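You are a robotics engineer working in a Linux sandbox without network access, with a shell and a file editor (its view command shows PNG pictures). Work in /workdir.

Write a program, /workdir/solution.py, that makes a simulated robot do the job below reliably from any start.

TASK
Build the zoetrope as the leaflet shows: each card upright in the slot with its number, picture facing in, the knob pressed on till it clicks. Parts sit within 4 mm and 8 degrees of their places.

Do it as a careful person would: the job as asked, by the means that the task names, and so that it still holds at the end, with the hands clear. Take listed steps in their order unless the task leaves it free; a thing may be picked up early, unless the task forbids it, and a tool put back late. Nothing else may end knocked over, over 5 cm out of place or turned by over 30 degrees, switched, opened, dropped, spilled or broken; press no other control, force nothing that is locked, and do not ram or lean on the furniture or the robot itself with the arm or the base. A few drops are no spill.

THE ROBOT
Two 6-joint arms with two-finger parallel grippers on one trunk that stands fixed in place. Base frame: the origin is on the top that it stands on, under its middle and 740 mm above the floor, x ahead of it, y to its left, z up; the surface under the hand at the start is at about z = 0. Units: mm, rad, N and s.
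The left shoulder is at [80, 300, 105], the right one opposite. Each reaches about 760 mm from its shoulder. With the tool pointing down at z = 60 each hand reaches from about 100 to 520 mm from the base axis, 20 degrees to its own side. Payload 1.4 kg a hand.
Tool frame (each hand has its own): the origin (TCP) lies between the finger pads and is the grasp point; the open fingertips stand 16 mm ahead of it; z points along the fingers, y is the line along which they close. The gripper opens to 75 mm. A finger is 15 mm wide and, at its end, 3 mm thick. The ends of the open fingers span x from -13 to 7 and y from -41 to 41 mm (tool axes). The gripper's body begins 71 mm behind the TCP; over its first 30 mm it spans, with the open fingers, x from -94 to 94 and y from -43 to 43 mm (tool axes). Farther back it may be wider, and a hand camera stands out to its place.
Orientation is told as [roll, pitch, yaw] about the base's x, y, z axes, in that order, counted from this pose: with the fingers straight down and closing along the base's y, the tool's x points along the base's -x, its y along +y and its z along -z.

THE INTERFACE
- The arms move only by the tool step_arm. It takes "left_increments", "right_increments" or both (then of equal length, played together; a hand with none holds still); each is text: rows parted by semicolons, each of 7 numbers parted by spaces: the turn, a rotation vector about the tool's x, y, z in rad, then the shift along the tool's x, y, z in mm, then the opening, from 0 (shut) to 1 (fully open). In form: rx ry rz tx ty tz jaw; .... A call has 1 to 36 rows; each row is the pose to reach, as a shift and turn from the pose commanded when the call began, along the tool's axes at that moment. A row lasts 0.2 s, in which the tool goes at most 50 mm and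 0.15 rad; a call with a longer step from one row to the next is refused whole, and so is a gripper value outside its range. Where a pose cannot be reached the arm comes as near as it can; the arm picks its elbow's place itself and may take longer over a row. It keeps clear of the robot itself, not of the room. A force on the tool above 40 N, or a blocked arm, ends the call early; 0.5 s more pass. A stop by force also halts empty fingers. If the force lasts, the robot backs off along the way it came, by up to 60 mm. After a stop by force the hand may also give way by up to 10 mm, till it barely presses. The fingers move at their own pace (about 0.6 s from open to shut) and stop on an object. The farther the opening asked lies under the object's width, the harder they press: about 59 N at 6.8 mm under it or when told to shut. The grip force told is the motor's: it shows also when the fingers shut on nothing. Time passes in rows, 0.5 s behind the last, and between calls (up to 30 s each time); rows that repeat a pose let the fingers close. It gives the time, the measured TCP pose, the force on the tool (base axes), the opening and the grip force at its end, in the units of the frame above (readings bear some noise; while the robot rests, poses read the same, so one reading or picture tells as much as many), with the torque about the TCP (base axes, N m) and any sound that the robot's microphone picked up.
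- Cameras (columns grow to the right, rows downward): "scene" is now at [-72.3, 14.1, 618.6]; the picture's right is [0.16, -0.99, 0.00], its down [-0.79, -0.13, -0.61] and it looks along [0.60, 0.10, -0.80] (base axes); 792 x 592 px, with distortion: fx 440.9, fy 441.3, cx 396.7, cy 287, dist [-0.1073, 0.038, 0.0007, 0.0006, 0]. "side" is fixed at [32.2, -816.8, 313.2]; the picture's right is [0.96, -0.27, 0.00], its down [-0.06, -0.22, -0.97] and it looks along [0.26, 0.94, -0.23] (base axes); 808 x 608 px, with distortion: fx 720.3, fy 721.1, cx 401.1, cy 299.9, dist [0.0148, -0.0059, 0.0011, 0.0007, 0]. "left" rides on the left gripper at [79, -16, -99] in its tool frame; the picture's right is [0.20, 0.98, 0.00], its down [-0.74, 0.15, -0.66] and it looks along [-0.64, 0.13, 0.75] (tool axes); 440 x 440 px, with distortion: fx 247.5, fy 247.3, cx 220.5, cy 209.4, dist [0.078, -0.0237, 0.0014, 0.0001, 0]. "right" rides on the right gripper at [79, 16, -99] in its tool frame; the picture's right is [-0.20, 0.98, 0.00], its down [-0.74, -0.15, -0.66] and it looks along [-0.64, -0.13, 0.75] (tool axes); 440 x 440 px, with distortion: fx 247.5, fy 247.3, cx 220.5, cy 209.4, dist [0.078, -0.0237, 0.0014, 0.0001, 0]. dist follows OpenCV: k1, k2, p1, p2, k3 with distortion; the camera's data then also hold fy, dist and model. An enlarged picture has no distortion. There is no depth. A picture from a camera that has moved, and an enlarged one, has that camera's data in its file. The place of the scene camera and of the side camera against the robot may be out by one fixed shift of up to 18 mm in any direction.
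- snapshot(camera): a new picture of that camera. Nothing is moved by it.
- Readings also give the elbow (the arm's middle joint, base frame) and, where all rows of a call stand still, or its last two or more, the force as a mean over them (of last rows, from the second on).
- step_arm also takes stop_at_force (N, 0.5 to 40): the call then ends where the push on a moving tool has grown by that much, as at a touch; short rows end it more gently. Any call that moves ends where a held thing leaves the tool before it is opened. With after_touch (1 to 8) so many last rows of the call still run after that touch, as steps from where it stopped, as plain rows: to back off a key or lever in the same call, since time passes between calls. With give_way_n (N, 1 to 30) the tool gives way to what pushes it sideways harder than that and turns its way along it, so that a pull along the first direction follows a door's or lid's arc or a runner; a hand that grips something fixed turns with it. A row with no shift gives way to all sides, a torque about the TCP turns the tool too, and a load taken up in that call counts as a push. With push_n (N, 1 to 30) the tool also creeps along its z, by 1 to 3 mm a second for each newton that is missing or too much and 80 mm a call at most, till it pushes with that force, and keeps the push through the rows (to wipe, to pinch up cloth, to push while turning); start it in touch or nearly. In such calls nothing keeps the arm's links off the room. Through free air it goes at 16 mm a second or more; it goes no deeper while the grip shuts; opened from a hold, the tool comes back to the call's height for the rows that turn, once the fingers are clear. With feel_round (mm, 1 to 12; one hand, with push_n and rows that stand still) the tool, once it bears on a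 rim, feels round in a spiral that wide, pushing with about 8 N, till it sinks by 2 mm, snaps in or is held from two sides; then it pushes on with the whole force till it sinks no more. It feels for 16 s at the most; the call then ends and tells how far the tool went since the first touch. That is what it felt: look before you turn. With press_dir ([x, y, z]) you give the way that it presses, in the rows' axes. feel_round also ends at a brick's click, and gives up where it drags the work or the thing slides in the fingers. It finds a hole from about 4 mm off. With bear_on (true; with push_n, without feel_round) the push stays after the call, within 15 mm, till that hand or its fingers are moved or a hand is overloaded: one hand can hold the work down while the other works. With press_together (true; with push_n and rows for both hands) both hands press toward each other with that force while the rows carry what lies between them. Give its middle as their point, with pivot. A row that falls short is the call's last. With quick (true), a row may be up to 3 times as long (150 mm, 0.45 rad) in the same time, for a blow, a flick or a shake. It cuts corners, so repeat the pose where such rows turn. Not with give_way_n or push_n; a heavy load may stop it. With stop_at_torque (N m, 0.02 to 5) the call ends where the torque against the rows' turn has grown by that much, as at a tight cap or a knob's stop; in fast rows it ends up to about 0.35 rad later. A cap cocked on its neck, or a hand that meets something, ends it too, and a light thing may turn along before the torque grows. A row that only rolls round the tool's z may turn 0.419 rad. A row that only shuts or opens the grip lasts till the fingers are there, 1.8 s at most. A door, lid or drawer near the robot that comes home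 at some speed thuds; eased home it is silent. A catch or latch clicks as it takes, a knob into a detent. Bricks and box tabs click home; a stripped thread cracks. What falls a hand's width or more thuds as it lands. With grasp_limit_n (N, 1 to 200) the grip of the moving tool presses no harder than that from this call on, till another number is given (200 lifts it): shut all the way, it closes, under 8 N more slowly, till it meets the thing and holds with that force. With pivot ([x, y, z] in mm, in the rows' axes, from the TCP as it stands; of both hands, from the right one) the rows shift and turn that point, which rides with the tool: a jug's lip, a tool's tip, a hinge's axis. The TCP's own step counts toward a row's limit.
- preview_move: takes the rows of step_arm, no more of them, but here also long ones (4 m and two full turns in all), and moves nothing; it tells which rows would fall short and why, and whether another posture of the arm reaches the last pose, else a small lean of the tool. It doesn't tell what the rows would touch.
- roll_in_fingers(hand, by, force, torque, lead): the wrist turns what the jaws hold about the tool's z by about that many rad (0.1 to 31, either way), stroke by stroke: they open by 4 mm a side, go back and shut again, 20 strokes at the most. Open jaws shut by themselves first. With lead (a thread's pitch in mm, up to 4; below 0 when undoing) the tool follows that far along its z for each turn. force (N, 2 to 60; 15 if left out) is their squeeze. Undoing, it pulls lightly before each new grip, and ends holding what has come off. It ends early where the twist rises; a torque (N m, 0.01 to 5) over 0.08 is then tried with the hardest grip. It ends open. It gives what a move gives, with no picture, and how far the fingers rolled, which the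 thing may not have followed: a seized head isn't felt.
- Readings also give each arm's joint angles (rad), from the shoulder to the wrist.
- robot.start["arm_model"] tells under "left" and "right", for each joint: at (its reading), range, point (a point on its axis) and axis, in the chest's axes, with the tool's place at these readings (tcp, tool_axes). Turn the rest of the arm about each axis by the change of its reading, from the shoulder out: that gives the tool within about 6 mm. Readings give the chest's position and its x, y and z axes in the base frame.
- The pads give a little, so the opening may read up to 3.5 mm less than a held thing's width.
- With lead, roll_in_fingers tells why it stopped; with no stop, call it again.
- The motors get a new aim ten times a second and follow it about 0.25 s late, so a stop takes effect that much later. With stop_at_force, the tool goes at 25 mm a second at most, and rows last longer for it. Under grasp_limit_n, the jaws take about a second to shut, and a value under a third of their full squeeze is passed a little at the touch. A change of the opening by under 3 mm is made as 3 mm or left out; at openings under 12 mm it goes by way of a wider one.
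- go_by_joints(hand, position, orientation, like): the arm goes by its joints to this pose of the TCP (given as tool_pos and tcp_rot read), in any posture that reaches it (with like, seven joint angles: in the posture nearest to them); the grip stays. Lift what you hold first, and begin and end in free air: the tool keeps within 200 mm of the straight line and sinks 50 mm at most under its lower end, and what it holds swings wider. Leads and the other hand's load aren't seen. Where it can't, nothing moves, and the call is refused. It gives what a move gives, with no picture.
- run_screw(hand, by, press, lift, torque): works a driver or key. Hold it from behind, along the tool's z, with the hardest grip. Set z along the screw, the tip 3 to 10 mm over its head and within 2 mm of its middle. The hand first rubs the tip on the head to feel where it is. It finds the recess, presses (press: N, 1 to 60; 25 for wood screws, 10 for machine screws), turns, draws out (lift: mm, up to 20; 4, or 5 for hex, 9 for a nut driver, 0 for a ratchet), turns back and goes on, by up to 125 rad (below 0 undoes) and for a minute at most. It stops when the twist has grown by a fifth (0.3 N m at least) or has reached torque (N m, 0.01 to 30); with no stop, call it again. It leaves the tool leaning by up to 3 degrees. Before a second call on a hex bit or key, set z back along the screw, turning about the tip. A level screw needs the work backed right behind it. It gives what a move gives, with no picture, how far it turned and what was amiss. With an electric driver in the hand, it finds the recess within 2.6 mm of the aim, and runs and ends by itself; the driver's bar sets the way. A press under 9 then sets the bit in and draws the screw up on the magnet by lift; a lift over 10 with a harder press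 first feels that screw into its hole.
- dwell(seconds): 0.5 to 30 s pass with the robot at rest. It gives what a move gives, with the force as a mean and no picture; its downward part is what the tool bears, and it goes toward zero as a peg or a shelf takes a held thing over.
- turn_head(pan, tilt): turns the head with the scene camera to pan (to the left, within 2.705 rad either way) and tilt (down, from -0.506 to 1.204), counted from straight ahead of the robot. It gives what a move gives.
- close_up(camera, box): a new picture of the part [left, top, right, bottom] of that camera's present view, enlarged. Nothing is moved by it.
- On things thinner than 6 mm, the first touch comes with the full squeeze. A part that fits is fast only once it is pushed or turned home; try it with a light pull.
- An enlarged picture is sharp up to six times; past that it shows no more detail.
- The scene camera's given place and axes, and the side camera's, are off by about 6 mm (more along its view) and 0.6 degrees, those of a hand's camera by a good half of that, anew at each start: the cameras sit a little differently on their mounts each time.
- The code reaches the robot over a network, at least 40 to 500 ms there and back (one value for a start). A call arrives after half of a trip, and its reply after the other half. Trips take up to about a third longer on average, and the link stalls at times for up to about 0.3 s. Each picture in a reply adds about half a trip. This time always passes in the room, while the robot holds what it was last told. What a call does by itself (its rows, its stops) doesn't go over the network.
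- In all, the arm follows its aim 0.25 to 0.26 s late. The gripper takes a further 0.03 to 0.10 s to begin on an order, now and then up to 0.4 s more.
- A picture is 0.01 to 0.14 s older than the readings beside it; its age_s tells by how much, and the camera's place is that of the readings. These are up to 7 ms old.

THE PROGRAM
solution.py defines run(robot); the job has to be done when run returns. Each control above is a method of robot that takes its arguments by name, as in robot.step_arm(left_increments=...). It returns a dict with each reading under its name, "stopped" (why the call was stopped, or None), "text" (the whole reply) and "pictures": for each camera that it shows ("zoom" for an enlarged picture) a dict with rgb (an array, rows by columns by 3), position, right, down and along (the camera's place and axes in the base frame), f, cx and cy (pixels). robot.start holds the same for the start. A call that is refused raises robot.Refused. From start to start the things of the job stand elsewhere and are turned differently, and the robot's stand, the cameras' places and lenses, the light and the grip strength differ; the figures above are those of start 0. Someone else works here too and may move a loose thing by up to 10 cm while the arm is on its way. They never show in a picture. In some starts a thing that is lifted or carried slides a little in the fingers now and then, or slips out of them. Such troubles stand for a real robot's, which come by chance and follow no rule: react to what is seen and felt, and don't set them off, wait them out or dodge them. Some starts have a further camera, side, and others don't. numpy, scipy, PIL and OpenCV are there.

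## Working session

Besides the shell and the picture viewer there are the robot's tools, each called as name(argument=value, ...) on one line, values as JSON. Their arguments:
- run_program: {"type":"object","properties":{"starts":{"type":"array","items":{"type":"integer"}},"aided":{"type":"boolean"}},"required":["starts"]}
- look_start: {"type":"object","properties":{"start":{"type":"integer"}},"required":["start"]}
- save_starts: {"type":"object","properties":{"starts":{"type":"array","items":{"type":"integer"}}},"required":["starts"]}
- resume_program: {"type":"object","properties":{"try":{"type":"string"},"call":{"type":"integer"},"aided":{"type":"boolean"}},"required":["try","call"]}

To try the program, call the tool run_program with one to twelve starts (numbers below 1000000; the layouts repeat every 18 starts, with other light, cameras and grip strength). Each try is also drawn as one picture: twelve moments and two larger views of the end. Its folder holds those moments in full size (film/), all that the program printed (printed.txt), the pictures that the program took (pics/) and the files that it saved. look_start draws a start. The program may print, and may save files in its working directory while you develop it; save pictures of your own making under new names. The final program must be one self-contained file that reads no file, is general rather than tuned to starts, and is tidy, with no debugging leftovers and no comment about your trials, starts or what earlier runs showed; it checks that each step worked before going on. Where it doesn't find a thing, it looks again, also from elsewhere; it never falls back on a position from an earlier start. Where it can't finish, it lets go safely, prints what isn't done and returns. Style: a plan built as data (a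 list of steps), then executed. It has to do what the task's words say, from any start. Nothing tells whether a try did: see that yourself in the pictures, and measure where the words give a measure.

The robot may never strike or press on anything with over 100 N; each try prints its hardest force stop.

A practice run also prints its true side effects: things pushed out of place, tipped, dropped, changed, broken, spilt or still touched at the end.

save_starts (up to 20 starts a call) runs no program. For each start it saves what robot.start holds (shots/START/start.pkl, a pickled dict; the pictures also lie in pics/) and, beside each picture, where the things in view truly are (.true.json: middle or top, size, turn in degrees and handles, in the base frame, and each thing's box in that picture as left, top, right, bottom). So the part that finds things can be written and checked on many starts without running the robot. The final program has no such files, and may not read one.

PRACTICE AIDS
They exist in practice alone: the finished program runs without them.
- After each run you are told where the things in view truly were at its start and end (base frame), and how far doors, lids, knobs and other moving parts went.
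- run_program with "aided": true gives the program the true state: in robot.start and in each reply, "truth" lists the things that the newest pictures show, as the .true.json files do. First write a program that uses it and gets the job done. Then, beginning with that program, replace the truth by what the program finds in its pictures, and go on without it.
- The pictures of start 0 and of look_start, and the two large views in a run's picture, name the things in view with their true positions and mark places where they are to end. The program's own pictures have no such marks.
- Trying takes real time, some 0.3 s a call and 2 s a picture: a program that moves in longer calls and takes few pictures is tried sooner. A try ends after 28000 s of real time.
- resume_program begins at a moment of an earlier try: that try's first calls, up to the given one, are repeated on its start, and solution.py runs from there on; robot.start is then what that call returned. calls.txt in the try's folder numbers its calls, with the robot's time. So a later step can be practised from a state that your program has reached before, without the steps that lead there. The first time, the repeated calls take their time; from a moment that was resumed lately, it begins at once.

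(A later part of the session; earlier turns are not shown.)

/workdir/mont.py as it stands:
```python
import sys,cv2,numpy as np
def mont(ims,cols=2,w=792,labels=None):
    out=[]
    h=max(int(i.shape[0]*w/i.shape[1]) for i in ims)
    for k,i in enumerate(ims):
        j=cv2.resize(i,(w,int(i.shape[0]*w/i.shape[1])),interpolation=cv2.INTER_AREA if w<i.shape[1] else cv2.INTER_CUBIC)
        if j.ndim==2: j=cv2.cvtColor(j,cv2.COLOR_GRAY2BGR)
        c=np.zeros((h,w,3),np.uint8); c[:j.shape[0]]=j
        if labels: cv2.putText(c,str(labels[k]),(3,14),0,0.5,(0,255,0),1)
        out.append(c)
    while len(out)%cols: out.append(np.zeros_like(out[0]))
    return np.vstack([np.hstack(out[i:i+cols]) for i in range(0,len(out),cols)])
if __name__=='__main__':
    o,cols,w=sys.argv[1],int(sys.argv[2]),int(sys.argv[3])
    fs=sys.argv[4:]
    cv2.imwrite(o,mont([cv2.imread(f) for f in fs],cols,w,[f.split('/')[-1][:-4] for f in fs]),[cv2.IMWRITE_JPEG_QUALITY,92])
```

```bash
cd /workdir && cat src/g_find.py src/h_plan.py
```

```text
# ---------------------------------------------------------------- finding things

CELL = 2.5
TABLE = np.stack(np.meshgrid(np.arange(-60, 700, CELL), np.arange(-800, 800, CELL), 0.0, indexing="ij"), -1)[:, :, 0]


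def likeness(tones, colour):
    low, high = np.transpose(colour)
    return np.clip(np.minimum(tones - low, high - tones) / 0.1 + 0.5, 0, 1).prod(-1)


def attitudes(name):
    """Groups of ways in which a part may lie, the likeliest group first, each with its doubt (rad)."""
    around = [rot(EZ * k * math.pi / 6) for k in range(12)]
    if name in CARDS:
        flat = [turn @ rot(EY * s * math.pi / 2) for turn in around for s in (-1, 1)]
        return [([around[0], around[1], around[-1]], (0.01, 0.03, 0.2)), (flat, (0.2, 0.08, 0.08))]
    if PARTS[name].patch > 50:
        return [([np.eye(3)], (0.003, 0.003, 0.02))] + [([np.eye(3)], (0.12, 0.12, 0.02))] * (name != "stand")
    aslant = [turn @ rot(EY * 0.5) for turn in around[::2]]
    lying = [turn @ rot(EY * (math.pi / 2 if PARTS[name].reversible else 1.25)) for turn in around]
    return [([np.eye(3)], 0.015), (aslant + lying, (0.22, 0.22, 0.01))]


def numeral_fits(view, M):
    """How well each of the numbers fits the face of a card at M."""
    y, z = np.meshgrid(np.arange(-14.5, 14.6, 0.33), np.arange(-8.3, 8.4, 0.33))
    face = sample(view.blurred(0.8), view.pixels(apply(M, np.stack([0 * y - 1.5, -y, z + 52.5], -1)))).mean(-1)
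    inks = (inked(numeral(n, 12), np.stack([y, z], -1)[4:-4, 4:-4]) for n in NUMBERS)
    return [float(cv2.matchTemplate(-face, ink, cv2.TM_CCOEFF_NORMED).max()) for ink in inks]


class Finder(Eyes):
    """Finds things by their colour in a wide view, and then by their outline in an enlarged one."""

    def __init__(self, robot):
        super().__init__(robot)
        self.greys, self.dropped = {}, set()

    def park(self, side, **options):
        T = frame(tool_axes(0.9 * SIDES[side], 0.6), (230, 520 * SIDES[side], 260))
        if stride(T, self.at(side)) > 40:
            self.travel(side, T, **options)

    def viewpoint(self, side, point, heading, dip, far):
        """The pose in which a hand's camera looks at a point, just past the fingertips."""
        R = tool_axes(heading, math.pi / 2 - dip - 0.8)
        sight = rot(EZ * heading) @ rot(EY * dip) @ EX
        return frame(R, point - far * sight - R @ self.belief.place[side + " camera"][:3, 3])

    def face(self, pan, dip=0.95):
        if math.dist((pan, dip), self.reply["head pan, tilt"]) > 0.2:
            self.read(self.robot.turn_head(pan=pan, tilt=dip))
            self.belief.place["head"] = camera_frame(self.robot.snapshot(camera="scene")["pictures"]["scene"])
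            self.belief.loosen("scene camera", doubt_of(0.005, 1))

    def chart(self, camera):
        """A wide view's colours against the table's, and the mask of what nothing known covers."""
        view, eye = self.picture(camera), inv(self.at(camera + " camera"))
        for name in ("stand", "board"):
            if name in self.belief.shape and camera == "scene":
                self.sight(view, name, 0.5)
        free = np.ones(view.rgb.shape[:2], np.uint8)
        for T, shape, _ in self.screens(camera):
            for Y in (apply(T, solid.corners) for solid in shape.solids):
                if Y[:, 2].max() > 20:
                    cv2.fillConvexPoly(free, cv2.convexHull(view.pixels(Y).clip(-9999, 9999).astype(np.int32)), 0)
        free = cv2.erode(free, np.ones((3, 3))) * (view.rgb.max(-1) > 0)
        logs = np.log(view.blurred(0.8) + 4) @ np.array([[0, 1, 0], [1, -1, 1], [0, 0, -1]], np.float32)
        X = TABLE[24:-40:4, 160:-160:4]
        uv = view.pixels(apply(eye, X))
        bare = view.shows(uv) & (sample(free, uv) > 0)
        bare &= self.floor(X, 15) == self.floor(X[0, 0]) if "board" in self.belief.shape else X[..., 0] < 140
        if bare.sum() > 60:
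            self.greys[camera] = np.median(sample(logs, uv)[bare], 0)
        return view, logs - self.greys.get(camera, np.median(logs, (0, 1))), free

    def charts(self):
        """Charts from ever other places: the head as it is, the head turned, then the hands."""
        yield self.chart("scene")
        ahead = bearing(self.at("stand")[:3, 3]) if "stand" in self.belief.shape else 0.0
        for side in SIDES:
            self.park(side)
        for turn, dip in ((0, 0.95), (0.7, 0.95), (-0.7, 0.95), (0, 1.2)):
            self.face(ahead + turn, dip)
            yield self.chart("scene")
        for side in SIDES:
            for turn, reach in ((-1.1, 330), (-0.4, 450), (0.3, 450), (1.0, 330)):
                heading = turn * SIDES[side]
                point = FOOT[side] * (1, 1, 0) + rot(EZ * heading)[:, 0] * reach
                self.travel(side, self.viewpoint(side, point, heading, 0.85, 380))
                yield self.chart(side)
            self.park(side)

    def spots(self, chart, name, count):
        """The places where a chart shows patches of a thing's colour and size, best first."""
        (view, tones, free), part = chart, PARTS[name]
        like = likeness(tones, part.colour)
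        if name == "washer":
            blue = view.blurred(0.8)[..., 2]
            like *= np.clip(np.log((blue + 4) / (cv2.medianBlur(view.rgb[..., 2].copy(), 41) + 4.0)) / 0.15, 0, 1)
        if name in CARDS and name in self.dropped:
            like = np.maximum(like, likeness(tones, BLACKISH))
        eye = self.at(view.camera + " camera")
        X = TABLE + EZ * (self.floor(TABLE[0, 0]) + 18)
        uv = view.pixels(apply(inv(eye), X))
        like = sample((like * free).astype(np.float32), uv) * view.shows(uv)
        inner, outer = (2 * round(width / CELL / 2) + 1 for width in (part.patch, part.patch + 50))
        within = cv2.blur(like, (inner, inner))
        about = (cv2.blur(like, (outer, outer)) * outer ** 2 - within * inner ** 2) / (outer ** 2 - inner ** 2)
        worth = cv2.GaussianBlur(within - 1.3 * about, (0, 0), inner / 6)
        places = []
        while len(places) < count and worth.max() > 0.07:
            row, column = np.unravel_index(worth.argmax(), worth.shape)
            places.append(X[row, column])
            cv2.circle(worth, (int(column), int(row)), inner // 2 + 8, 0, -1)
        return places

    def lay(self, name, R, spot, eye):
        """The pose of a part that lies in a given attitude on the line of sight through a spot."""
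        shape = PARTS[name].shape
        mark = R @ (EZ * 14 if name in ("stand", *CARDS) else shape.middle)
        height = mark[2] - (shape.cloud @ R[2]).min()
        for _ in range(2):
            spot = eye + (spot - eye) * (self.floor(spot, 30 * (shape.radius > 60)) + height - eye[2]) / (spot - eye)[2]
        return frame(R, spot - mark)

    def examine(self, camera, name, spot):
        """Tries to find a thing at a spot in an enlarged view. Gives how well it fits (0..1), its pose and the view."""
        part, belief, eye = PARTS[name], self.belief, self.at(camera + " camera")
        view = self.picture(camera, apply(self.lay(name, np.eye(3), spot, eye[:3, 3]), part.shape.cloud), 35 + 25 * (name in self.dropped))
        best, visible = (0.0, None, view), self.visibility(camera, name, part.shape)
        for group, turn in attitudes(name):
            poses = [self.lay(name, R, spot, eye[:3, 3]) for R in group]
            belief.put(name, camera + " camera", inv(eye) @ poses[0])
            doubt = doubt_of(turn, (4 + part.patch / 12,) * 2 + (3 if len(group) < 4 else 6,))
            found = self.match(view, name, part.shape, [inv(poses[0]) @ T for T in poses], doubt)[0]
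            fit = 1.0
            for _ in range(2 if part.shape.pattern else 0):
                if found:
                    angle, fit = pattern_turn(view, found.M, part.shape.pattern, visible)
                    belief.put(name, camera + " camera", found.M @ spun(angle))
                    found = self.match(view, name, part.shape, slack=doubt_of(turn, 2))[0]
            if found and fit > 0.5 and found.count > 40 and found.merit > best[0] + 0.05:
                best = (found.merit, eye @ found.M, view)
            if best[0] > 0.8 and not part.shape.pattern:
                break
        return best

    def settle(self, name, T, view):
        """Enters a thing that was found at T into the belief."""
        shape = PARTS[name].shape
        X = apply(T, shape.cloud)
        level = tilt(T) < 0.06 and np.ptp(self.floor(X, -6)) + np.ptp(self.floor(X, 6)) == 0
        if level:
            eye = self.at(view.camera + " camera")[:3, 3]
            T = frame(rot(EZ * bearing(T[:3, 0])), eye + (T[:3, 3] - eye) * (self.floor(X[0]) - eye[2]) / (T[2, 3] - eye[2]))
        turn = (0.004, 0.03 if name in CARDS else 0.004, 0.05)
        self.belief.put(name, "board", inv(self.at("board")) @ T, doubt_of(turn, (5, 5, 0.3)) if level and name != "washer" else doubt_of(0.05, 7), shape)
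        self.sight(view, name)

    def search(self, name, charts):
        for chart in charts:
            best = (0.0,)
            for spot in self.spots(chart, name, 5):
                best = max(best, self.examine(chart[0].camera, name, spot), key=lambda option: option[0])
                if best[0] > (0.45 if name == "disc" else 0.72):
                    return best[1:]
            if best[0] > 0.55:
                return best[1:]
        raise Trouble(f"the {name} is nowhere to be seen")

    def find(self, name, *first):
        """Looks for a loose part afresh, in the charts given and then from elsewhere."""
        self.belief.shape.pop(name, None)
        self.settle(name, *self.search(name, chain(first, self.charts())))
        self.face(bearing(self.at("stand")[:3, 3]))

    def find_board(self):
        belief = self.belief
        T, view = self.search("stand", self.charts())
        belief.put("board", None, frame(None, (*T[:2, 3], BOARD_THICK)), doubt_of((0.002, 0.002, 0.06), (15, 15, 2)), BOARD)
        belief.put("stand", "board", frame(), doubt_of(0.002, (3, 3, 0.2)), PARTS["stand"].shape)
        self.sight(view, "stand")
        self.face(bearing(T[:3, 3]))
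        if "board" not in self.look("scene", "stand", "board"):
            raise Trouble("the board's edges don't show")
        belief.put("leaflet", "board", frame(), shape=LEAFLET)
        for k, place in enumerate(PEG_PLACES):
            belief.put(f"peg {k}", "board", frame(None, place), shape=PEG)

    def find_cards(self):
        """Finds the twelve cards and reads their numbers."""
        cards = []
        for chart in self.charts():
            for spot in self.spots(chart, CARDS[0], 18):
                if len(cards) < 12 and all(math.dist(spot[:2], T[:2, 3]) > 25 for T, _, _ in cards):
                    score, T, view = self.examine(chart[0].camera, CARDS[0], spot)
                    fits = numeral_fits(view, inv(self.at(view.camera + " camera")) @ T) if score > 0.45 else [0]
                    if max(fits) > 0.6:
                        cards.append((T, view, fits))
            if len(cards) == 12:
                break
        else:
            raise Trouble(f"only {len(cards)} cards are to be seen")
        for (T, view, _), k in zip(cards, linear_sum_assignment([fits for _, _, fits in cards], maximize=True)[1]):
            self.settle(CARDS[k], T, view)
            self.belief.put(f"holder {k}", "board", self.belief.place[CARDS[k]], shape=HOLDER)


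# ---------------------------------------------------------------- choosing grasps

LEANS = np.radians([-30, -20, -10, 0, 10, 15, 20, 25, 30, 35, 40, 45, 55, 60, 65, 75, 90, 105, 120])
ROUND = [spun(k * math.pi / 12) for k in range(24)]


@dataclass
class Grasp:
    side: str
    tool: np.ndarray        # the hand's frame in the part's
    goal: np.ndarray        # where the part is let go
    cost: float
    turned_over: bool = False


def grip_frame(height, lean):
    R = tool_axes(0, lean)
    return frame(R, EZ * height - R @ PAD)


def other_way_up(name):
    return frame(rot(EX * math.pi), EZ * PARTS[name].height)


def opening_for(name):
    return PARTS[name].width + 15


def free_length(name, tool):
    """How far over a held part's foot the spindle may reach without meeting the hand."""
    heights = np.arange(0, 150, 2.0)
    X = apply(inv(tool), np.outer(heights, EZ))
    return heights[np.min([solid.distance(X) for solid in hand_shape(PARTS[name].width).solids], 0) < 6].min(initial=150)


class Planner(Finder):
    """Chooses hands, grasps and places to put things."""

    def __init__(self, robot):
        super().__init__(robot)
        self.failed_grasps = []

    def spindle_over(self, point):
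        """How far the spindle reaches over a point; nothing unless the point is on its axis."""
        x, y, z = apply(inv(self.at("stand")), point)
        return max(SPINDLE_TIP - z, 0.0) if math.hypot(x, y) < 12 else 0.0

    def strain(self, side, T, width, cloud):
        """How awkward a pose is for a hand; infinite where it can't be taken."""
        q = self.belief.joints_for(side, T)
        if joint_margin(q) < 0.05 or q[2] < 0.6:
            return math.inf
        bodies = self.arm_bodies(side, q, width)[:4]
        rooms = (gap(bodies, cloud, 20) - 1, self.own_room(side, q, width) / 4, self.headroom(bodies[1:]) / 3 - 2)
        if min(rooms) <= 0 or self.headroom(bodies[:1]) < 0.2:
            return math.inf
        return 0.15 / joint_margin(q) + 0.3 / (q[2] - 0.5) + 0.6 * q[4] ** 2 + 0.3 * q[5] ** 2 + sum(3 / room for room in rooms)

    def rater(self, name, but=()):
        """A function for the strain of a pose and of the way down to it, which remembers its answers."""
        cloud, known = self.obstacles(("board", *but)), {}

        def rate(side, T, rise):
            key = (side, rise, (T[:3].round(2) + 0.0).tobytes())
            if key not in known:
                known[key] = self.strain(side, raised(T, rise), opening_for(name), cloud)
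                if known[key] < math.inf:
                    known[key] += self.strain(side, T, opening_for(name), cloud)
            return known[key]
        return rate

    def best_goal(self, name, side, tool, goals, rate):
        """The cost of the easiest of a held part's allowed end poses, and that pose."""
        spindle = self.spindle_over(goals[0][:3, 3])
        drop = max(4.0, spindle - free_length(name, tool)) if spindle else 0.0
        rise = round(spindle - drop + 20) if spindle else 35
        return min(((rate(side, raised(goal, drop) @ tool, rise) + drop / 15, goal) for goal in goals), key=lambda option: option[0])

    def choose(self, name, goals, start=None, rate=None):
        """The best grasp by which a part gets from where it lies to one of the goals, or None."""
        part, grasps, ends = PARTS[name], [], {}
        rate = rate or self.rater(name, [name])
        start = self.at(name) if start is None else start
        for side, over, lean, turn in product(SIDES, {False, part.reversible}, LEANS, ROUND[6::12] if name in CARDS else ROUND):
            tool = turn @ grip_frame(part.grip, lean)
            T = (start @ other_way_up(name) if over else start) @ tool
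            cost = rate(side, T, 40) if T[2, 2] < -0.6 else math.inf
            if cost < math.inf:
                cost += 2 * lean ** 2 + sum(4 * (side == hand and stride(T, failed) < 60) for hand, failed in self.failed_grasps)
                key = (side, lean) if len(goals) == len(ROUND) else len(ends)
                if key not in ends:
                    end_cost, goal = self.best_goal(name, side, tool, goals, rate)
                    ends[key] = (end_cost, goal @ turn)
                grasps.append(Grasp(side, tool, ends[key][1] @ inv(turn), cost + ends[key][0], over))
        return min((grasp for grasp in grasps if grasp.cost < math.inf), key=lambda grasp: grasp.cost, default=None)

    def free_spots(self, name):
        """Some level places with room about them, in easy reach."""
        radius, X = PARTS[name].shape.radius, TABLE[76:200:8, 96:-96:8].reshape(-1, 3)
        X = X[self.floor(X, radius + 15) == self.floor(X, -radius - 15)]
        room = cKDTree(self.obstacles([name, "board"])[:, :2]).query(X[:, :2])[0] - radius
        reach = np.min([np.linalg.norm((X - foot)[:, :2], axis=1) for foot in FOOT.values()], 0)
        cost = 0.6 * np.abs(reach - 290) + 0.1 * np.linalg.norm(X - self.at(name)[:3, 3], axis=1) - np.minimum(room, 90)
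        spots = []
        for k in np.argsort(cost):
            if len(spots) < 4 and room[k] > 20 and all(math.dist(X[k], spot) > 90 for spot in spots):
                spots.append(X[k])
        return spots

    def detour(self, name, goals):
        """A grasp that takes a part to a free spot, upright if it can be, from where it can be taken to a goal."""
        spots = self.free_spots(name)
        for spot in spots:
            upright = [raised(frame(None, spot), self.floor(spot)) @ turn for turn in ROUND]
            grasp = self.choose(name, upright)
            if grasp and self.choose(name, goals, upright[0]):
                return grasp
        for spot in spots:
            poses = [self.lay(name, (turn @ self.at(name))[:3, :3], spot, spot + 1000 * EZ) for turn in ROUND[::2]]
            grasps = [grasp for grasp in (self.choose(name, [T]) for T in poses) if grasp]
            options = [(grasp.cost + onward.cost, grasp) for grasp in grasps for onward in [self.choose(name, goals, grasp.goal)] if onward]
            if options:
                return min(options, key=lambda option: option[0])[1]
        self.belief.shape.pop(name)
        raise Trouble(f"no hand can take the {name} as it lies")

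    def watch_from(self, side, point, busy):
        """Puts a hand where its camera sees a point from beside the other hand, and is clear of its `busy` poses."""
        worker = other(side)
        postures = [q for q in (self.belief.joints_for(worker, T) for T in busy) if q is not None]
        arm = np.vstack([apply(T, shape.cloud) for q in (None, *postures) for T, shape in self.arm_bodies(worker, q)])
        cloud, mount = self.obstacles(["board"]), self.belief.place[side + " camera"]
        own_view = bearing(point - apply(busy[-1], self.belief.place[worker + " camera"][:3, 3]))

        def cost(T):
            strain, sight = self.strain(side, T, FULL_OPENING, cloud), point - apply(T, mount[:3, 3])
            if strain == math.inf or not 0.95 < unit(sight) @ (T @ mount)[:3, 2]:
                return math.inf
            apart = gap(self.arm_bodies(side, self.belief.joints_for(side, T))[:4], arm, 100)
            angle = abs(wrap(bearing(sight) - own_view, math.pi))
            return strain / 2 + (100 / max(apart, 1)) ** 2 + 2 * (angle - 1.15) ** 2 + norm(sight) / 200 - 2 * unit(sight)[2]

        outward = bearing(point - FOOT[side])
        poses = [self.viewpoint(side, point, outward + turn, dip, far)
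                 for turn, dip, far in product((-0.6, -0.3, 0, 0.3, 0.6), (0.35, 0.55), (290, 350, 420))]
        best = min(poses, key=cost)
        if cost(best) > 30:
            self.park(side)
        elif cost(self.at(side)) > cost(best) + 0.8 or math.dist(self.at(side + " camera")[:3, 3], point) < 260:
            self.travel(side, best, FULL_OPENING)
```

```bash
cd /workdir && cat src/i_job.py
```

```text
# ---------------------------------------------------------------- taking and putting down

GRIP_FORCE = 40


class Handler(Planner):
    """Picks parts up and lets them go, and gets back to a safe state after trouble."""

    def holder(self, name):
        return next((side for side, arm in self.arms.items() if arm.held == name), None)

    def lose(self, name, why):
        side = self.holder(name)
        if side:
            self.arms[side].held = None
            self.belief.attach(name, "board")
            self.dropped.add(name)
        self.belief.shape.pop(name, None)
        raise Trouble(f"the {name} {why}")

    def rise(self, side, height, **options):
        """Lifts a hand, and at least far enough for it and its load to be off the spindle."""
        held = self.arms[side].held
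        spindle = self.spindle_over(self.at(held)[:3, 3] if held else apply(self.at(side), PAD))
        self.line(side, raised(self.at(side), max(height, spindle + 14)), **options)

    def stand_by(self, side, busy):
        self.watch_from(other(side), apply(self.at("stand"), EZ * 110), busy)

    def reach_round(self, name, side, tool, seen_by):
        """Brings the open fingers round a part, by sight."""
        def over(height):
            return raised(self.at(name) @ tool, height)

        pads = apply(over(0), PAD)
        top = apply(self.at(name), np.vstack([circle(PARTS[name].width / 2, z) for z in (0, PARTS[name].height)]))[:, 2].max()
        clear = max(top - pads[2], self.spindle_over(pads)) + 11
        self.travel(side, over(clear + 18), opening_for(name))
        for stage in range(6):
            if name not in self.look(side, *seen_by):
                return False
            miss = np.abs(apply(inv(self.at(side)) @ over(0), PAD) - PAD)
            if (miss < (2.0, 1.5, 3.0 if name in CARDS else 1.3)).all() or stage == 5:
                return True
            if stage:
                self.line(side, over(0), pace=12 if miss.max() > 8 else 5, free=False)
            elif self.belief.deviation(side, name) < 2.5:
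                self.line(side, over(clear), over(0), pace=14)
            else:
                self.line(side, over(clear), pace=14)

    def pick(self, name, grasp):
        side, belief = grasp.side, self.belief
        if grasp.turned_over:
            belief.shift(name, other_way_up(name))
        self.failed_grasps.append((side, self.at(name) @ grasp.tool))
        self.stand_by(side, [self.at(name) @ grasp.tool, raised(grasp.goal, 100) @ grasp.tool, grasp.goal @ grasp.tool])
        if not self.reach_round(name, side, grasp.tool, [name]):
            self.lose(name, "is not where it was")
        self.grip(side, 0, grasp_limit_n=GRIP_FORCE)
        if abs(self.arms[side].width + 1.2 - PARTS[name].width) > 3:
            self.lose(name, "was missed")
        belief.attach(name, side)
        self.arms[side].held = name
        belief.loosen(name, doubt_of(0.04, 1.0))
        self.rise(side, 30, pace=14, free=False, rest=0)
        self.check_hold(side)
        self.failed_grasps.pop()
        self.dropped.discard(name)

    def check_hold(self, side):
        name = self.arms[side].held
        if self.arms[side].width < min(PARTS[name].width - 2, 12) or not self.look(side, name):
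            self.lose(name, "is not in the fingers")

    def hand_for(self, side, goal):
        return goal @ inv(self.belief.place[self.arms[side].held])

    def carry(self, side, *goals, **options):
        self.line(side, *(self.hand_for(side, goal) for goal in goals), **options)

    def let_go(self, side, parent, T, doubt):
        arm = self.arms[side]
        self.grip(side, opening_for(arm.held) - 3)
        self.belief.put(arm.held, parent, T, doubt)
        arm.held = None
        self.rise(side, 30, pace=20, rest=1, free=False)

    def put_down(self, side, goal):
        name = self.arms[side].held
        self.travel(side, self.hand_for(side, raised(goal, 28)))
        self.check_hold(side)
        view = self.picture(side)
        for mark in ("board", "stand", "disc", "ring"):
            if mark in self.belief.shape:
                self.sight(view, mark, 0.5)
        self.look("scene", name)
        self.carry(side, raised(goal, -1 - min(self.belief.deviation("board", name), 4)), pace=7, free=False)
        self.let_go(side, "board", inv(self.at("board")) @ goal, doubt_of(0.03, 4))
        if not self.look(side, name):
            self.belief.shape.pop(name)

    def fetch(self, name, goals):
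        """Gets a part into a hand in a way that suits one of the goals. Gives that hand and that goal."""
        side = self.holder(name)
        if side:
            return side, min(goals, key=lambda goal: stride(goal, self.at(name)) - 1000 * joint_margin(
                self.belief.joints_for(side, self.hand_for(side, goal))))
        for _ in range(3):
            if name not in self.belief.shape:
                self.find(name)
            grasp = self.choose(name, goals)
            if grasp:
                self.pick(name, grasp)
                return grasp.side, grasp.goal
            grasp = self.detour(name, goals)
            self.pick(name, grasp)
            self.put_down(grasp.side, grasp.goal)
        raise Trouble(f"the {name} won't lie so that it can be taken")

    def recover(self):
        """Opens empty fingers and lifts a hand that is among the things, so that a step can begin again."""
        for side, arm in self.arms.items():
            with suppress(Trouble):
                if arm.held:
                    self.check_hold(side)
            with suppress(Trouble, self.robot.Refused):
                if not arm.held and arm.jaw == 0:
                    self.grip(side, arm.width + 13)
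                if self.room(side, self.belief.joints[side], self.obstacles([arm.held]), arm.width) < 25:
                    self.rise(side, 35, pace=14, free=False)
            with suppress(self.robot.Refused):
                if not arm.in_step:
                    self.take_aim(side)


# ---------------------------------------------------------------- the steps

class Builder(Handler):
    """The steps of the job. Each checks its result, and can be run again after trouble."""

    def wake(self):
        """Clears the view, and finds how each hand's camera sits by its own fingers."""
        for side, arm in self.arms.items():
            self.take_aim(side, 40)
            for jaw in (FULL_OPENING, 16):
                if jaw != arm.jaw:
                    self.park(side, jaw=jaw)
                self.sight(self.picture(side, apply(self.at(side), hand_shape(arm.width).rows[:, :3]), 10), side, 0.45)

    def find_parts(self):
        chart = self.chart("scene")
        for name in ("disc", "ring", "collar", "sleeve", "knob", "washer"):
            if name not in self.belief.shape:
                self.find(name, chart)
                chart = self.chart("scene") if PARTS[name].patch > 50 else chart

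    def misfit(self, name, goal):
        """How far a part's foot is off a goal, in the goal's axes, and how far it leans from it."""
        step = inv(goal) @ self.at(name)
        return step[:3, 3], tilt(step)

    def on_spindle(self, turn, height):
        return self.at("stand") @ raised(spun(turn), height)

    def gauge(self, name, side, wide=False):
        """Where a part's foot is against the stand's, seen from two or three sides."""
        X = apply(self.at(name), PARTS[name].shape.cloud)
        X = np.vstack([X, apply(self.at("stand"), np.outer((0 if PARTS[name].patch > 50 else 90, SPINDLE_TIP), EZ))])
        seen = []
        for camera in (side, other(side), "scene"):
            if name not in seen or self.belief.deviation("stand", name) > 0.45 + 0.5 * wide:
                seen += self.look(camera, "stand", name, frame_by=None if wide else X)
        if name not in seen:
            self.lose(name, "is not at the spindle")
        return self.misfit(name, self.at("stand"))[0]

    def lower_onto_spindle(self, name):
        """Fetches a part and takes it down the spindle as far as the hand has room. Gives that hand."""
        part = PARTS[name]
        spokes = bearing(self.belief.place["disc"][:3, 0]) + np.arange(3) * part.period
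        turns = spokes if name == "ring" else [bearing(turn[:3, 0]) for turn in ROUND]
        side, goal = self.fetch(name, [self.on_spindle(turn, part.seat) for turn in turns])
        turn, entry = bearing((inv(self.at("stand")) @ goal)[:3, 0]), SPINDLE_TIP - part.recess
        self.travel(side, self.hand_for(side, self.on_spindle(turn, SPINDLE_TIP + 20)))
        self.belief.loosen(name, doubt_of(0.02, 0.5))
        self.gauge(name, side, wide=True)
        for attempt in range(5):
            for _ in range(4):
                self.carry(side, self.on_spindle(turn, entry + 3), pace=7, rest=2)
                if norm(self.gauge(name, side)[:2]) < 1.0:
                    break
            inside = max(entry - 10, part.seat + 3)
            self.carry(side, self.on_spindle(turn, inside), pace=3.5, free=False, rest=1 + 2 * bool(attempt), press=min(attempt, 2) * 1.5)
            if self.gauge(name, side)[2] < max(entry - 5, inside + 3):
                break
        else:
            raise Trouble(f"the {name} doesn't go on the spindle")
        low = max(part.seat + 1.5, SPINDLE_TIP - free_length(name, inv(self.belief.place[name])))
        if inside - low > 45:
            self.carry(side, self.on_spindle(turn, low + 25), pace=14, free=False, rest=1)
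            self.gauge(name, side)
        self.carry(side, self.on_spindle(turn, low), pace=8, free=False)
        return side

    def leave_on_spindle(self, name, side):
        turn = bearing(self.belief.between("stand", name)[0][:3, 0])
        self.let_go(side, "stand", raised(spun(turn), PARTS[name].seat), doubt_of((0.01, 0.01, 0.05), (0.3, 0.3, 2.5)))
        if abs(self.gauge(name, side, wide=True)[2] - PARTS[name].seat) > 30:
            raise Trouble(f"the {name} is not down on its seat")

    def thread(self, name):
        self.leave_on_spindle(name, self.lower_onto_spindle(name))

    def press_on(self, name):
        side = self.lower_onto_spindle(name)
        log('knob', self.gauge(name, side))
        for force in (4, 8, 12, 16, 20, 25, 30):
            self.line(side, self.at(side), press=force, rest=3, free=False)
            log('press', force, self.gauge(name, side))
            if "click" in self.reply["text"]:
                break
        self.line(side, self.at(side), free=False)
        self.leave_on_spindle(name, side)

    def slot(self, n, turn=0.0):
        return self.at("disc") @ spun(turn) @ slot_frame(n)

    def turn_disc(self, angle):
        """Turns the disc by its hub."""
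        for _ in range(6):
            if abs(angle) < 0.14:
                return
            stroke, rate = angle / math.ceil(abs(angle) / 2.2), self.rater("disc")
            tools = [(side, turn @ grip_frame(30, lean)) for side, lean, turn in product(SIDES, LEANS[3:12], ROUND)]
            for stroke in (stroke, stroke / 2, stroke / 4):
                costs = [sum(rate(side, self.at("disc") @ spun(a) @ tool, 95) for a in (0, stroke)) for side, tool in tools]
                if min(costs) < 14:
                    break
            else:
                break
            side, tool = tools[np.argmin(costs)]
            self.stand_by(side, [self.at("disc") @ spun(a) @ tool for a in (0, stroke, stroke / 2)])
            if not self.reach_round("disc", side, tool, ["disc", "sleeve"]):
                break
            self.grip(side, 0, grasp_limit_n=15)
            start = self.belief.place["disc"]
            self.line(side, *(self.at("disc") @ spun(a) @ tool for a in np.linspace(0, stroke, 12)[1:]), pace=38, free=False, rest=2)
            self.grip(side, opening_for("disc"))
            self.belief.shift("disc", spun(stroke), doubt_of((0.003, 0.003, 0.06), 0))
            self.look(side, "disc", "sleeve")
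            self.line(side, raised(self.at("disc") @ tool, 85), pace=25, rest=1, free=False)
            self.look(side, "disc", "sleeve")
            angle = wrap(angle - bearing((inv(start) @ self.belief.place["disc"])[:3, 0]))
        raise Trouble("the disc can't be turned")

    def bring_slot_round(self, n):
        """Turns the disc, unless card n goes in easily as it stands, so that it and the next few do."""
        name, count = CARDS[n - 1], len(ROUND)
        rate = self.rater(name, [name, *CARDS[:n]])
        grasps = [self.choose(name, [self.slot(n, k * 2 * math.pi / count)], rate=rate) for k in range(count)]
        costs = np.array([grasp.cost if grasp else math.inf for grasp in grasps])
        easy = costs < costs.min() + 2.0
        if easy.any() and costs[0] > costs.min() + 3.5:
            def run_of(k):
                following = [(k - 2 * step) % count for step in range(min(4, 13 - n))]
                return np.cumprod(easy[following]).sum() - 0.02 * np.minimum(costs[following], 20).sum() - 0.02 * min(k, count - k)
            self.turn_disc(wrap(max(range(count), key=run_of) * 2 * math.pi / count))

    def insert(self, n):
        name, belief, mouth = CARDS[n - 1], self.belief, DISC_TOP - SLOT_FLOOR
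        if name not in belief.shape:
            self.find(name)
        if not self.holder(name):
            self.bring_slot_round(n)
        side, _ = self.fetch(name, [self.slot(n)])

        def near(out, up):
            return self.slot(n) @ frame(None, (out, 0, up))

        def gauge(doubt=2.0):
            belief.loosen("disc", doubt_of((0.002, 0.002, 0.01), 0))
            seen = set()
            for camera in (side, "scene", other(side)):
                if len(seen) < 2 or belief.deviation("disc", name) > doubt:
                    seen.update(self.look(camera, "disc", name))
            if name not in seen:
                self.lose(name, "is not at its slot")
            return self.misfit(name, self.slot(n))

        self.travel(side, self.hand_for(side, near(24, mouth + 20)))
        belief.loosen(name, doubt_of(0.02, 0.5))
        gauge()
        way = [near(7, mouth + 4)]
        for attempt in range(5):
            for _ in range(4):
                self.carry(side, *way, near(0, mouth + 2.5), pace=7, rest=2)
                way = []
                if (np.abs(gauge(0.6)[0][:2]) < (1.2, 0.9)).all():
                    break
            self.carry(side, near(0, 0.5), pace=2.5, free=False, rest=1 + 2 * bool(attempt), press=min(attempt, 1))
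            if gauge()[0][2] < 4:
                break
            way = [raised(self.at(name), 3)]
        else:
            raise Trouble(f"the {name} doesn't go into its slot")
        self.let_go(side, "disc", slot_frame(n), doubt_of((0.02, 0.04, 0.02), (0.3, 1.2, 1.0)))
        off, lean = gauge()
        if norm(off) > 3.2 or lean > 0.1:
            raise Trouble(f"the {name} doesn't stand right in its slot")


# ---------------------------------------------------------------- the plan

@dataclass(frozen=True)
class Step:
    aim: str
    action: callable
    arguments: tuple = ()


PLAN = [
    Step("clear the view and check the hands' cameras", Builder.wake),
    Step("find the stand and the board", Builder.find_board),
    Step("find and read the cards", Builder.find_cards),
    Step("find the other parts", Builder.find_parts),
    *(Step(f"put the {name} on the spindle", Builder.thread, (name,)) for name in ("collar", "disc", "sleeve")),
    *(Step(f"stand card {n} in slot {n}", Builder.insert, (n,)) for n in NUMBERS),
    *(Step(f"put the {name} on the spindle", Builder.thread, (name,)) for name in ("ring", "washer")),
    Step("press the knob on till it clicks", Builder.press_on, ("knob",)),
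]
ATTEMPTS = 5


def carry_out(builder, step):
    for _ in range(ATTEMPTS):
        try:
            step.action(builder, *step.arguments)
            return True
        except (Trouble, builder.robot.Refused) as trouble:
            print(f"{step.aim}: {trouble}")
            builder.recover()
    return False


def run(robot):
    builder = Builder(robot)
    for k, step in enumerate(PLAN):
        if not carry_out(builder, step):
            print("Not done: " + "; ".join(step.aim for step in PLAN[k:]))
            break
    for side in SIDES:
        builder.park(side)
```

```bash
cd /workdir && cat devlog.py; ls runs; ls runs/010_start0 | head -50
```

```text
import os, pickle, time, traceback
np.set_printoptions(precision=1, suppress=True, linewidth=220)
LOG = open('log.txt', 'a'); CALLS = [0]; T0 = time.time(); os.makedirs('dbg', exist_ok=True); TRUTH = []
def log(*a): LOG.write(' '.join(map(str, ('%3d' % CALLS[0], *a))) + '\n'); LOG.flush()
_print = print
def print(*a): _print(str(a[0])[:110]); log('PRINT', *a)
def show(T): return '%s r%s' % (T[:3, 3], np.degrees(rotvec(T[:3, :3])))
class Counted:
    def __init__(s, r): s.__dict__['r'] = r
    def __getattr__(s, k):
        v = getattr(s.r, k)
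        if k in ('start', 'Refused'): return v
        def f(**kw):
            CALLS[0] += 1
            if os.path.exists('/workdir/STOP') or os.path.exists('STOP'): raise SystemError('stopped by hand')
            try: out = v(**kw)
            except s.r.Refused as e:
                log('REFUSED', k, e); raise
            if out.get('stopped'): log('STOPPED', out['stopped'])
            known = ('left_', 'right_', 'left joints', 'right joints', 'chest', 'head pan', 'time_s', 'truth')
            extra = [l for l in out.get('text', '').split('\n') if l.strip() and not l.startswith(known)]
            if extra and k not in ('snapshot', 'close_up'): log('TEXT', ' | '.join(extra)[:400], [key for key in out if not key.startswith(known)])
            return out
        return f
def wrapm(cls, name):
    old = getattr(cls, name)
    def deco(f): setattr(cls, name, lambda s, *a, **k: f(old, s, *a, **k))
    return deco
@wrapm(Rig, 'drive')
def _(old, s, side, path, *a, **k):
    q0 = s.belief.joints[side]; t = time.time(); t0 = s.reply['time_s']; P = lambda q: forward(side, q)[:3, 3]
    old(s, side, path, *a, **k)
    log(' drive', side, 'by', P(path[-1]) - P(q0), 'short', P(path[-1]) - P(s.belief.joints[side]), 'dq', (path[-1] - s.belief.joints[side]) * 1000, 'F', s.reply[side + '_ft_force'], 'w', s.arms[side].width, '%.1fs' % (time.time() - t))
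@wrapm(Rig, 'grip')
def _(old, s, side, jaw, **k):
    old(s, side, jaw, **k); log(' grip', side, jaw, '->', s.arms[side].width, s.reply[side + '_grasp_force'])
@wrapm(Eyes, 'picture')
def _(old, s, *a, **k):
    v = old(s, *a, **k); v.n = CALLS[0]; v.dbg = v.rgb[..., ::-1].copy(); cv2.imwrite('dbg/%03d.jpg' % v.n, v.dbg)
    pickle.dump((dict(rgb=cv2.imencode('.jpg', v.rgb, [1, 97, cv2.IMWRITE_JPEG_SAMPLING_FACTOR, cv2.IMWRITE_JPEG_SAMPLING_FACTOR_444])[1], f=v.f[0], fy=v.f[1], cx=v.c[0], cy=v.c[1]), v.camera, state_of(s)), open('dbg/%03d.pkl' % v.n, 'wb'))
    return v
def state_of(s):
    b = s.belief
    return dict(belief=dict(parent=dict(b.parent), place=dict(b.place), rows=dict(b.rows), joints=dict(b.joints), offsets={k: v.copy() for k, v in b.offsets.items()}, P=b.P.copy()),
                arms={k: {n: v for n, v in vars(a).items() if n != 'camera'} for k, a in s.arms.items()}, shapes=list(b.shape), calls=CALLS[0],
                rest={k: v for k, v in vars(s).items() if k not in ('robot', 'belief', 'arms', 'at', 'reply')})
def shape_named(n):
    return PARTS[n].shape if n in PARTS else dict(board=BOARD, holder=HOLDER, peg=PEG, leaflet=LEAFLET).get(n.split()[0])
def restore(s, st):
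    vars(s.belief).update(st['belief']); vars(s).update(st.get('rest', {}))
    for k, a in st['arms'].items(): vars(s.arms[k]).update(a)
    s.belief.shape = {n: shape_named(n) for n in st['shapes'] if shape_named(n)}
@wrapm(Eyes, 'match')
def _(old, s, view, name, shape, *a, **k):
    t = time.time(); out = old(s, view, name, shape, *a, **k); m = out[0]; tag = '  see' + ('+' if a or k else '')
    if m is None: log(tag, view.camera, name, 'nothing')
    else:
        R = s.at(name)[:3, :3]
        log(tag, view.camera, name, 'score %.2f n %d sur %.1f' % (m.score, m.count, m.surprise), 'step', R @ m.step[3:], np.degrees(R @ m.step[:3]), '%.2fs' % (time.time() - t))
        if hasattr(view, 'dbg'):
            e = shape.outline(inv(m.M)[:3, 3]); uv = image_edges(view, m.M, *e[:3])[1][s.visibility(view.camera, name, shape)(m.M, e[0])]
            for p in uv[view.shows(uv)]: cv2.circle(view.dbg, tuple(np.round(p * 8).astype(int)), 6, (0, 255, 0) if m.score > .36 else (255, 0, 0), -1, cv2.LINE_AA, 3)
            cv2.imwrite('dbg/%03d.jpg' % view.n, view.dbg)
    return out
@wrapm(Builder, 'misfit')
def _(old, s, name, goal):
    T = inv(goal) @ s.at(name)
    log(' rel', name, show(T if name in CARDS else T @ spun(-bearing(T[:3, 0]))), '%.2f' % s.belief.deviation('disc' if name in CARDS else 'stand', name)); return old(s, name, goal)
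@wrapm(Handler, 'pick')
def _(old, s, name, g):
    log('PICK', name, g.side, 'cost %.1f lean %.0f' % (g.cost, math.degrees(math.pi - tilt(g.tool))), 'at', s.at(name)[:3, 3], 'q', s.belief.joints_for(g.side, s.at(name) @ (other_way_up(name) if g.turned_over else np.eye(4)) @ g.tool), 'to', g.goal[:3, 3], s.belief.joints_for(g.side, g.goal @ g.tool))
    old(s, name, g); log(' in hand', show(g.tool @ s.belief.place[name]))
@wrapm(Builder, 'turn_disc')
def _(old, s, a): log('TURN', round(math.degrees(a))); old(s, a)
@wrapm(Finder, 'settle')
def _(old, s, name, T, view):
    old(s, name, T, view); T = s.at(name); c = apply(T, PARTS[name].shape.middle)
    tr = min(TRUTH, key=lambda t: math.dist(t['centre'], c), default=None)
    log('FOUND', name, c, 'tilt %.0f yaw %.0f' % (math.degrees(tilt(T)), math.degrees(bearing(T[:3, 0]))), *((tr['name'], c - tr['centre'], tr['tilt'], tr['yaw']) if tr and math.dist(tr['centre'], c) < 25 else ()))
def save(rig, tag): pickle.dump(state_of(rig), open(f'state_{tag}.pkl', 'wb')); log('SAVED', tag, 'real %.0f sim %.0f cpu %.0f' % (time.time() - T0, rig.reply['time_s'], time.process_time()))
RESUME, FIRST, LAST = None, 0, 99
_carry_out, _run = carry_out, run
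def carry_out(b, step):
    k = PLAN.index(step)
    if k == 0 and RESUME:
        st = pickle.load(open(RESUME, 'rb')); restore(b, st); b.read(b.robot.start); CALLS[0] = st.get('calls', 0)
    if not FIRST <= k <= LAST: return True
    ok = _carry_out(b, step); save(b, k); return ok
def run(robot):
    TRUTH.extend(robot.start.get('truth') or [])
    try: _run(Counted(robot)); log('END')
    except Exception: log('CRASH', traceback.format_exc())
002_start0
003_start0
004_start0
004_start3
005_start1
006_start0
007_start0
008_start0
009_start0
010_start0
calls.txt
dbg
film
film.png
log.txt
pics
printed.txt
solution.py
state_10.pkl
state_11.pkl
state_12.pkl
state_13.pkl
state_14.pkl
state_15.pkl
state_16.pkl
state_17.pkl
state_18.pkl
state_19.pkl
state_20.pkl
state_9.pkl
```

```bash
cd /workdir && sed -n '/SAVED 19/,$p' runs/010_start0/log.txt | cut -c1-210 | head -70; wc -l runs/010_start0/calls.txt; sed -n '480,490p' runs/010_start0/calls.txt | cut -c1-150
```

```text
298 SAVED 19 real 1256 sim 685 cpu 28
298 PICK washer right cost 6.1 lean 35 at [247.2 141.1  17.9] q [ 1.2  0.5  1.7  0.4 -0.1 -0.1] to [357.1  31.3 133.7] [ 0.8  0.3  1.5  0.8 -0.  -0.1]
299  drive left by [-194.9  204.2   29.9] short [ 0.6 -0.8 -0.9] dq [-10.6  -2.2   5.5  -7.9   7.6   9.4] F [0.4, -1.2, 1.0] w 74.8 3.1s
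300  drive right by [  64.4  328.9 -140.7] short [ 0.3  1.  -0.7] dq [-1.5  4.9 -4.5  0.3  4.9  0. ] F [-0.2, 1.9, 2.2] w 35.2 3.9s
301   see right washer score 0.64 n 134 sur 0.6 step [-1.7 -1.6  0.9] [ 0.5 -0.1 -0. ] 0.02s
302  drive right by [ -1.4  -0.3 -31.2] short [ 0.1  0.1 -0.2] dq [ 0.4  1.1 -1.3  1.1 -2.  -1.2] F [0.4, 1.2, 1.5] w 35.2 1.6s
303   see right washer score 0.40 n 128 sur 0.6 step [-1.1 -0.3  0.2] [ 0.3 -0.2 -0. ] 0.01s
303   see+ right washer score 0.42 n 128 sur 1.1 step [-3.4 -3.   1.1] [ 1.3 -2.  -0. ] 0.02s
304  grip right 0 -> 18.4 35.4
305  drive right by [ 0.3 -0.1 30. ] short [-1.4  0.6  1.6] dq [ 4.  -5.   2.8 -2.6 -2.9 -2.8] F [0.9, 4.7, -1.8] w 18.4 3.7s
306   see right washer score 0.41 n 84 sur 0.3 step [-0.  -0.6  0.5] [ 0.5 -0.6  0. ] 0.02s
306   see+ right washer score 0.43 n 81 sur 1.1 step [ 0.3  0.1 -0.3] [-3.5  3.   0.1] 0.07s
306  in hand [-0.5 -0.7  0.4] r[ 0.3 -0.9 -0.2]
307  drive right by [ 109.4 -108.9  121.7] short [-0.7  0.3  1. ] dq [ 1.6 -3.6  2.1 -1.6 -1.2 -4.1] F [2.4, 2.3, 1.9] w 18.4 4.9s
308   see right stand score 0.89 n 18 sur 0.5 step [0.3 1.5 0.1] [0.3 0.2 0. ] 0.04s
308   see right washer score 0.36 n 82 sur 0.1 step [ 0.2  0.1 -0.2] [ 0.   0.2 -0. ] 0.02s
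308   see+ right washer score 0.52 n 97 sur 3.7 step [-1.5 -0.2 -3.7] [ 1.6  3.9 -1.6] 0.16s
309   see left stand score 0.88 n 87 sur 1.9 step [-1.6 -0.1 -4.9] [ 0.6  0.1 -0.2] 0.02s
309   see left washer score 0.06 n 64 sur 4.4 step [1.1 3.6 0. ] [ 0.   0.9 -0.2] 0.02s
309   see+ left washer score 0.28 n 68 sur 6.7 step [ 6.9  9.5 -1.8] [-3.6  4.3  0.2] 0.13s
310   see scene stand score 0.75 n 18 sur 0.2 step [ 0. -0. -0.] [ 0.1 -0.   0. ] 0.04s
310   see scene washer score 0.22 n 22 sur 5.9 step [1.8 1.2 0.6] [ 0.8  0.9 -0.4] 0.03s
310   see+ scene washer score 0.29 n 34 sur 5.0 step [-6.8 -6.8  5.4] [ 1.9  0.5 -1.8] 0.15s
310  rel washer [ -3.   -2.6 156.3] r[-12.2  17.    1.8] 3.34
311  drive right by [ -2.6  -1.7 -13.7] short [-0.4  0.3  0.3] dq [ -0.6  -4.7   8.  -10.1   5.1   1.7] F [3.2, 3.5, 1.3] w 18.4 7.7s
312   see right stand score 0.87 n 18 sur 2.6 step [ 4.6  3.2 -0.4] [-0.  -0.1  0. ] 0.04s
312   see right washer score 0.35 n 87 sur 0.7 step [ 1.1  1.  -0.1] [ 0.3  0.7 -0.2] 0.02s
312   see+ right washer score 0.36 n 117 sur 3.6 step [ 0.5 -0.6 -7.8] [-3.4  2.1 -0. ] 0.09s
313   see left stand nothing
313   see left washer score 0.11 n 63 sur 9.5 step [6.2 7.6 0.6] [ 0.6 -0.4  0.2] 0.02s
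313   see+ left washer score 0.21 n 94 sur 4.5 step [-6.   1.4 -7.9] [-1.2  0.9 -0. ] 0.13s
314   see scene stand nothing
314   see scene washer nothing
314   see+ scene washer nothing
314 PRINT put the washer on the spindle: the washer is not at the spindle
315  grip right 31.4 -> 31.6 0.0
316  drive right by [ 0.4 -0.1 35. ] short [-1.6 -0.5 -0.7] dq [ 5.1 -4.2  5.7  0.6 -8.3  0.5] F [-2.2, -2.1, -3.0] w 31.6 1.7s
317   see scene stand score 0.42 n 17 sur 2.1 step [ 0.   0.1 -0. ] [-0.2 -0.  -0. ] 0.04s
317   see scene board score 0.85 n 160 sur 2.7 step [ 0.5 -0.   0. ] [ 0.   0.2 -0. ] 0.03s
318   see+ scene washer score 0.06 n 137 sur 4.1 step [1.8 5.9 5.9] [-0.1 -0.2 -0. ] 0.05s
318   see+ scene washer score 0.55 n 121 sur 6.1 step [-4.8  6.5 15.6] [11.2 19.2 -6.1] 0.36s
319   see+ scene washer score 0.08 n 154 sur 5.1 step [11.5 -0.3  3.1] [ 0.   0.1 -0. ] 0.03s
319   see+ scene washer score 0.14 n 72 sur 4.3 step [-6.9 -9.4  0.7] [-0.   3.5  0. ] 0.36s
320   see+ scene washer score 0.08 n 154 sur 6.9 step [11.8  5.2  4.2] [ 0.  0. -0.] 0.03s
320   see+ scene washer score 0.22 n 125 sur 13.9 step [ -3.2   2.6 -22.7] [-1.1 22.   0.6] 0.34s
321   see+ scene washer nothing
321   see+ scene washer score 0.36 n 66 sur 3.2 step [ 6.  -3.2  5.2] [ -0.6 -16.2   0.3] 0.32s
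322   see+ scene washer score 0.09 n 154 sur 5.7 step [12.1 -1.8  3.4] [0. 0. 0.] 0.03s
322   see+ scene washer score 0.15 n 71 sur 6.6 step [ 0.7  1.4 14.8] [-5.7  0.8  3.1] 0.36s
323  drive left by [ 75.4 292.4  52.3] short [-0.9 -1.1  1.4] dq [  1.7 -11.4   6.5  -4.8  -3.4  -2. ] F [-1.1, -2.0, -3.6] w 74.8 3.9s
324  drive right by [-123.3 -554.7   52.4] short [-1.4  1.7 -1.4] dq [ 2.4 -5.1  7.7  2.9 -4.9 -0.8] F [1.9, -1.4, 1.2] w 31.6 4.2s
325   see scene stand score 0.50 n 18 sur 1.5 step [-0.1  0.1  0.1] [-0.2  0.  -0. ] 0.05s
325   see scene board score 0.89 n 263 sur 2.2 step [-0.  -0.   0.6] [ 0.   0.2 -0. ] 0.04s
326   see+ scene washer score 0.05 n 147 sur 0.6 step [-4.2 -1.  -0.6] [-0.  0.  0.] 0.03s
326   see+ scene washer score 0.18 n 127 sur 3.8 step [  1.5  -1.  -11. ] [-0.1 18.3  0.1] 0.39s
327   see+ scene washer score 0.08 n 154 sur 5.8 step [12.1 -1.1  3.5] [0. 0. 0.] 0.03s
327   see+ scene washer score 0.18 n 126 sur 12.5 step [ -7.8  -0.1 -18.1] [-1.  22.   0.5] 0.40s
328   see+ scene washer score 0.09 n 154 sur 5.7 step [12.1 -1.8  3.2] [0.  0.1 0. ] 0.04s
328   see+ scene washer score 0.21 n 126 sur 12.3 step [ -4.6  -0.6 -21.2] [-1.  19.9  0.5] 0.44s
329   see+ scene washer score 0.09 n 154 sur 5.8 step [11.6 -3.   3.4] [-0.   0.1  0. ] 0.03s
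329   see+ scene washer score 0.14 n 72 sur 4.5 step [-5.8  9.3  4.5] [-1.6  3.6  0.9] 0.43s
330   see+ scene washer score 0.08 n 154 sur 2.1 step [ 7.1 -3.1  1. ] [0.  0.1 0. ] 0.03s
330   see+ scene washer score 0.20 n 47 sur 7.5 step [-2.7 -6.1  7. ] [ 23.2  -5.  -12.7] 0.37s
333   see scene stand score 0.69 n 43 sur 13.2 step [-4.6 -8.5  3.4] [-0.   0.4 -0.3] 0.06s
333   see scene board score 0.47 n 157 sur 28.3 step [1.2 1.8 1.2] [ 0.8  0.3 -0.2] 0.03s
334   see+ scene washer score 0.10 n 139 sur 11.4 step [-5.6 12.6  7.4] [-0.1 -0.3 -0. ] 0.04s
334   see+ scene washer score 0.38 n 70 sur 4.3 step [-3.2  3.9 12.8] [15.7  6.6 -8.6] 0.43s
335   see+ scene washer score 0.08 n 77 sur 0.4 step [-2.  -3.2 -0.2] [-0.  -0.1  0. ] 0.03s
335   see+ scene washer score 0.27 n 54 sur 1.7 step [2.8 2.  0.8] [ -7.4 -11.9   4. ] 0.37s
336   see+ scene washer score 0.14 n 138 sur 15.0 step [19.7  4.   3.8] [-0.2  0.4 -0. ] 0.04s
563 runs/010_start0/calls.txt
480 679.6 s step_arm
481 679.8 s snapshot
482 680.1 s close_up
483 680.4 s close_up
484 682.2 s step_arm
485 683.5 s step_arm
486 685.0 s step_arm
487 685.1 s snapshot
488 689.5 s step_arm
489 694.7 s step_arm
490 694.8 s close_up
```

```bash
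cd /workdir && ls runs/010_start0/dbg | grep jpg | tail -n +1 | awk -F. '$1>=298 && $1<=318' | tr '\n' ' '; python3 mont.py v/m.png 4 400 $(ls runs/010_start0/dbg/*.jpg | awk -F'[/.]' '$4>=300 && $4<=316')
```

```text
298.jpg 301.jpg 303.jpg 306.jpg 308.jpg 309.jpg 310.jpg 312.jpg 313.jpg 314.jpg 317.jpg 318.jpg 
```

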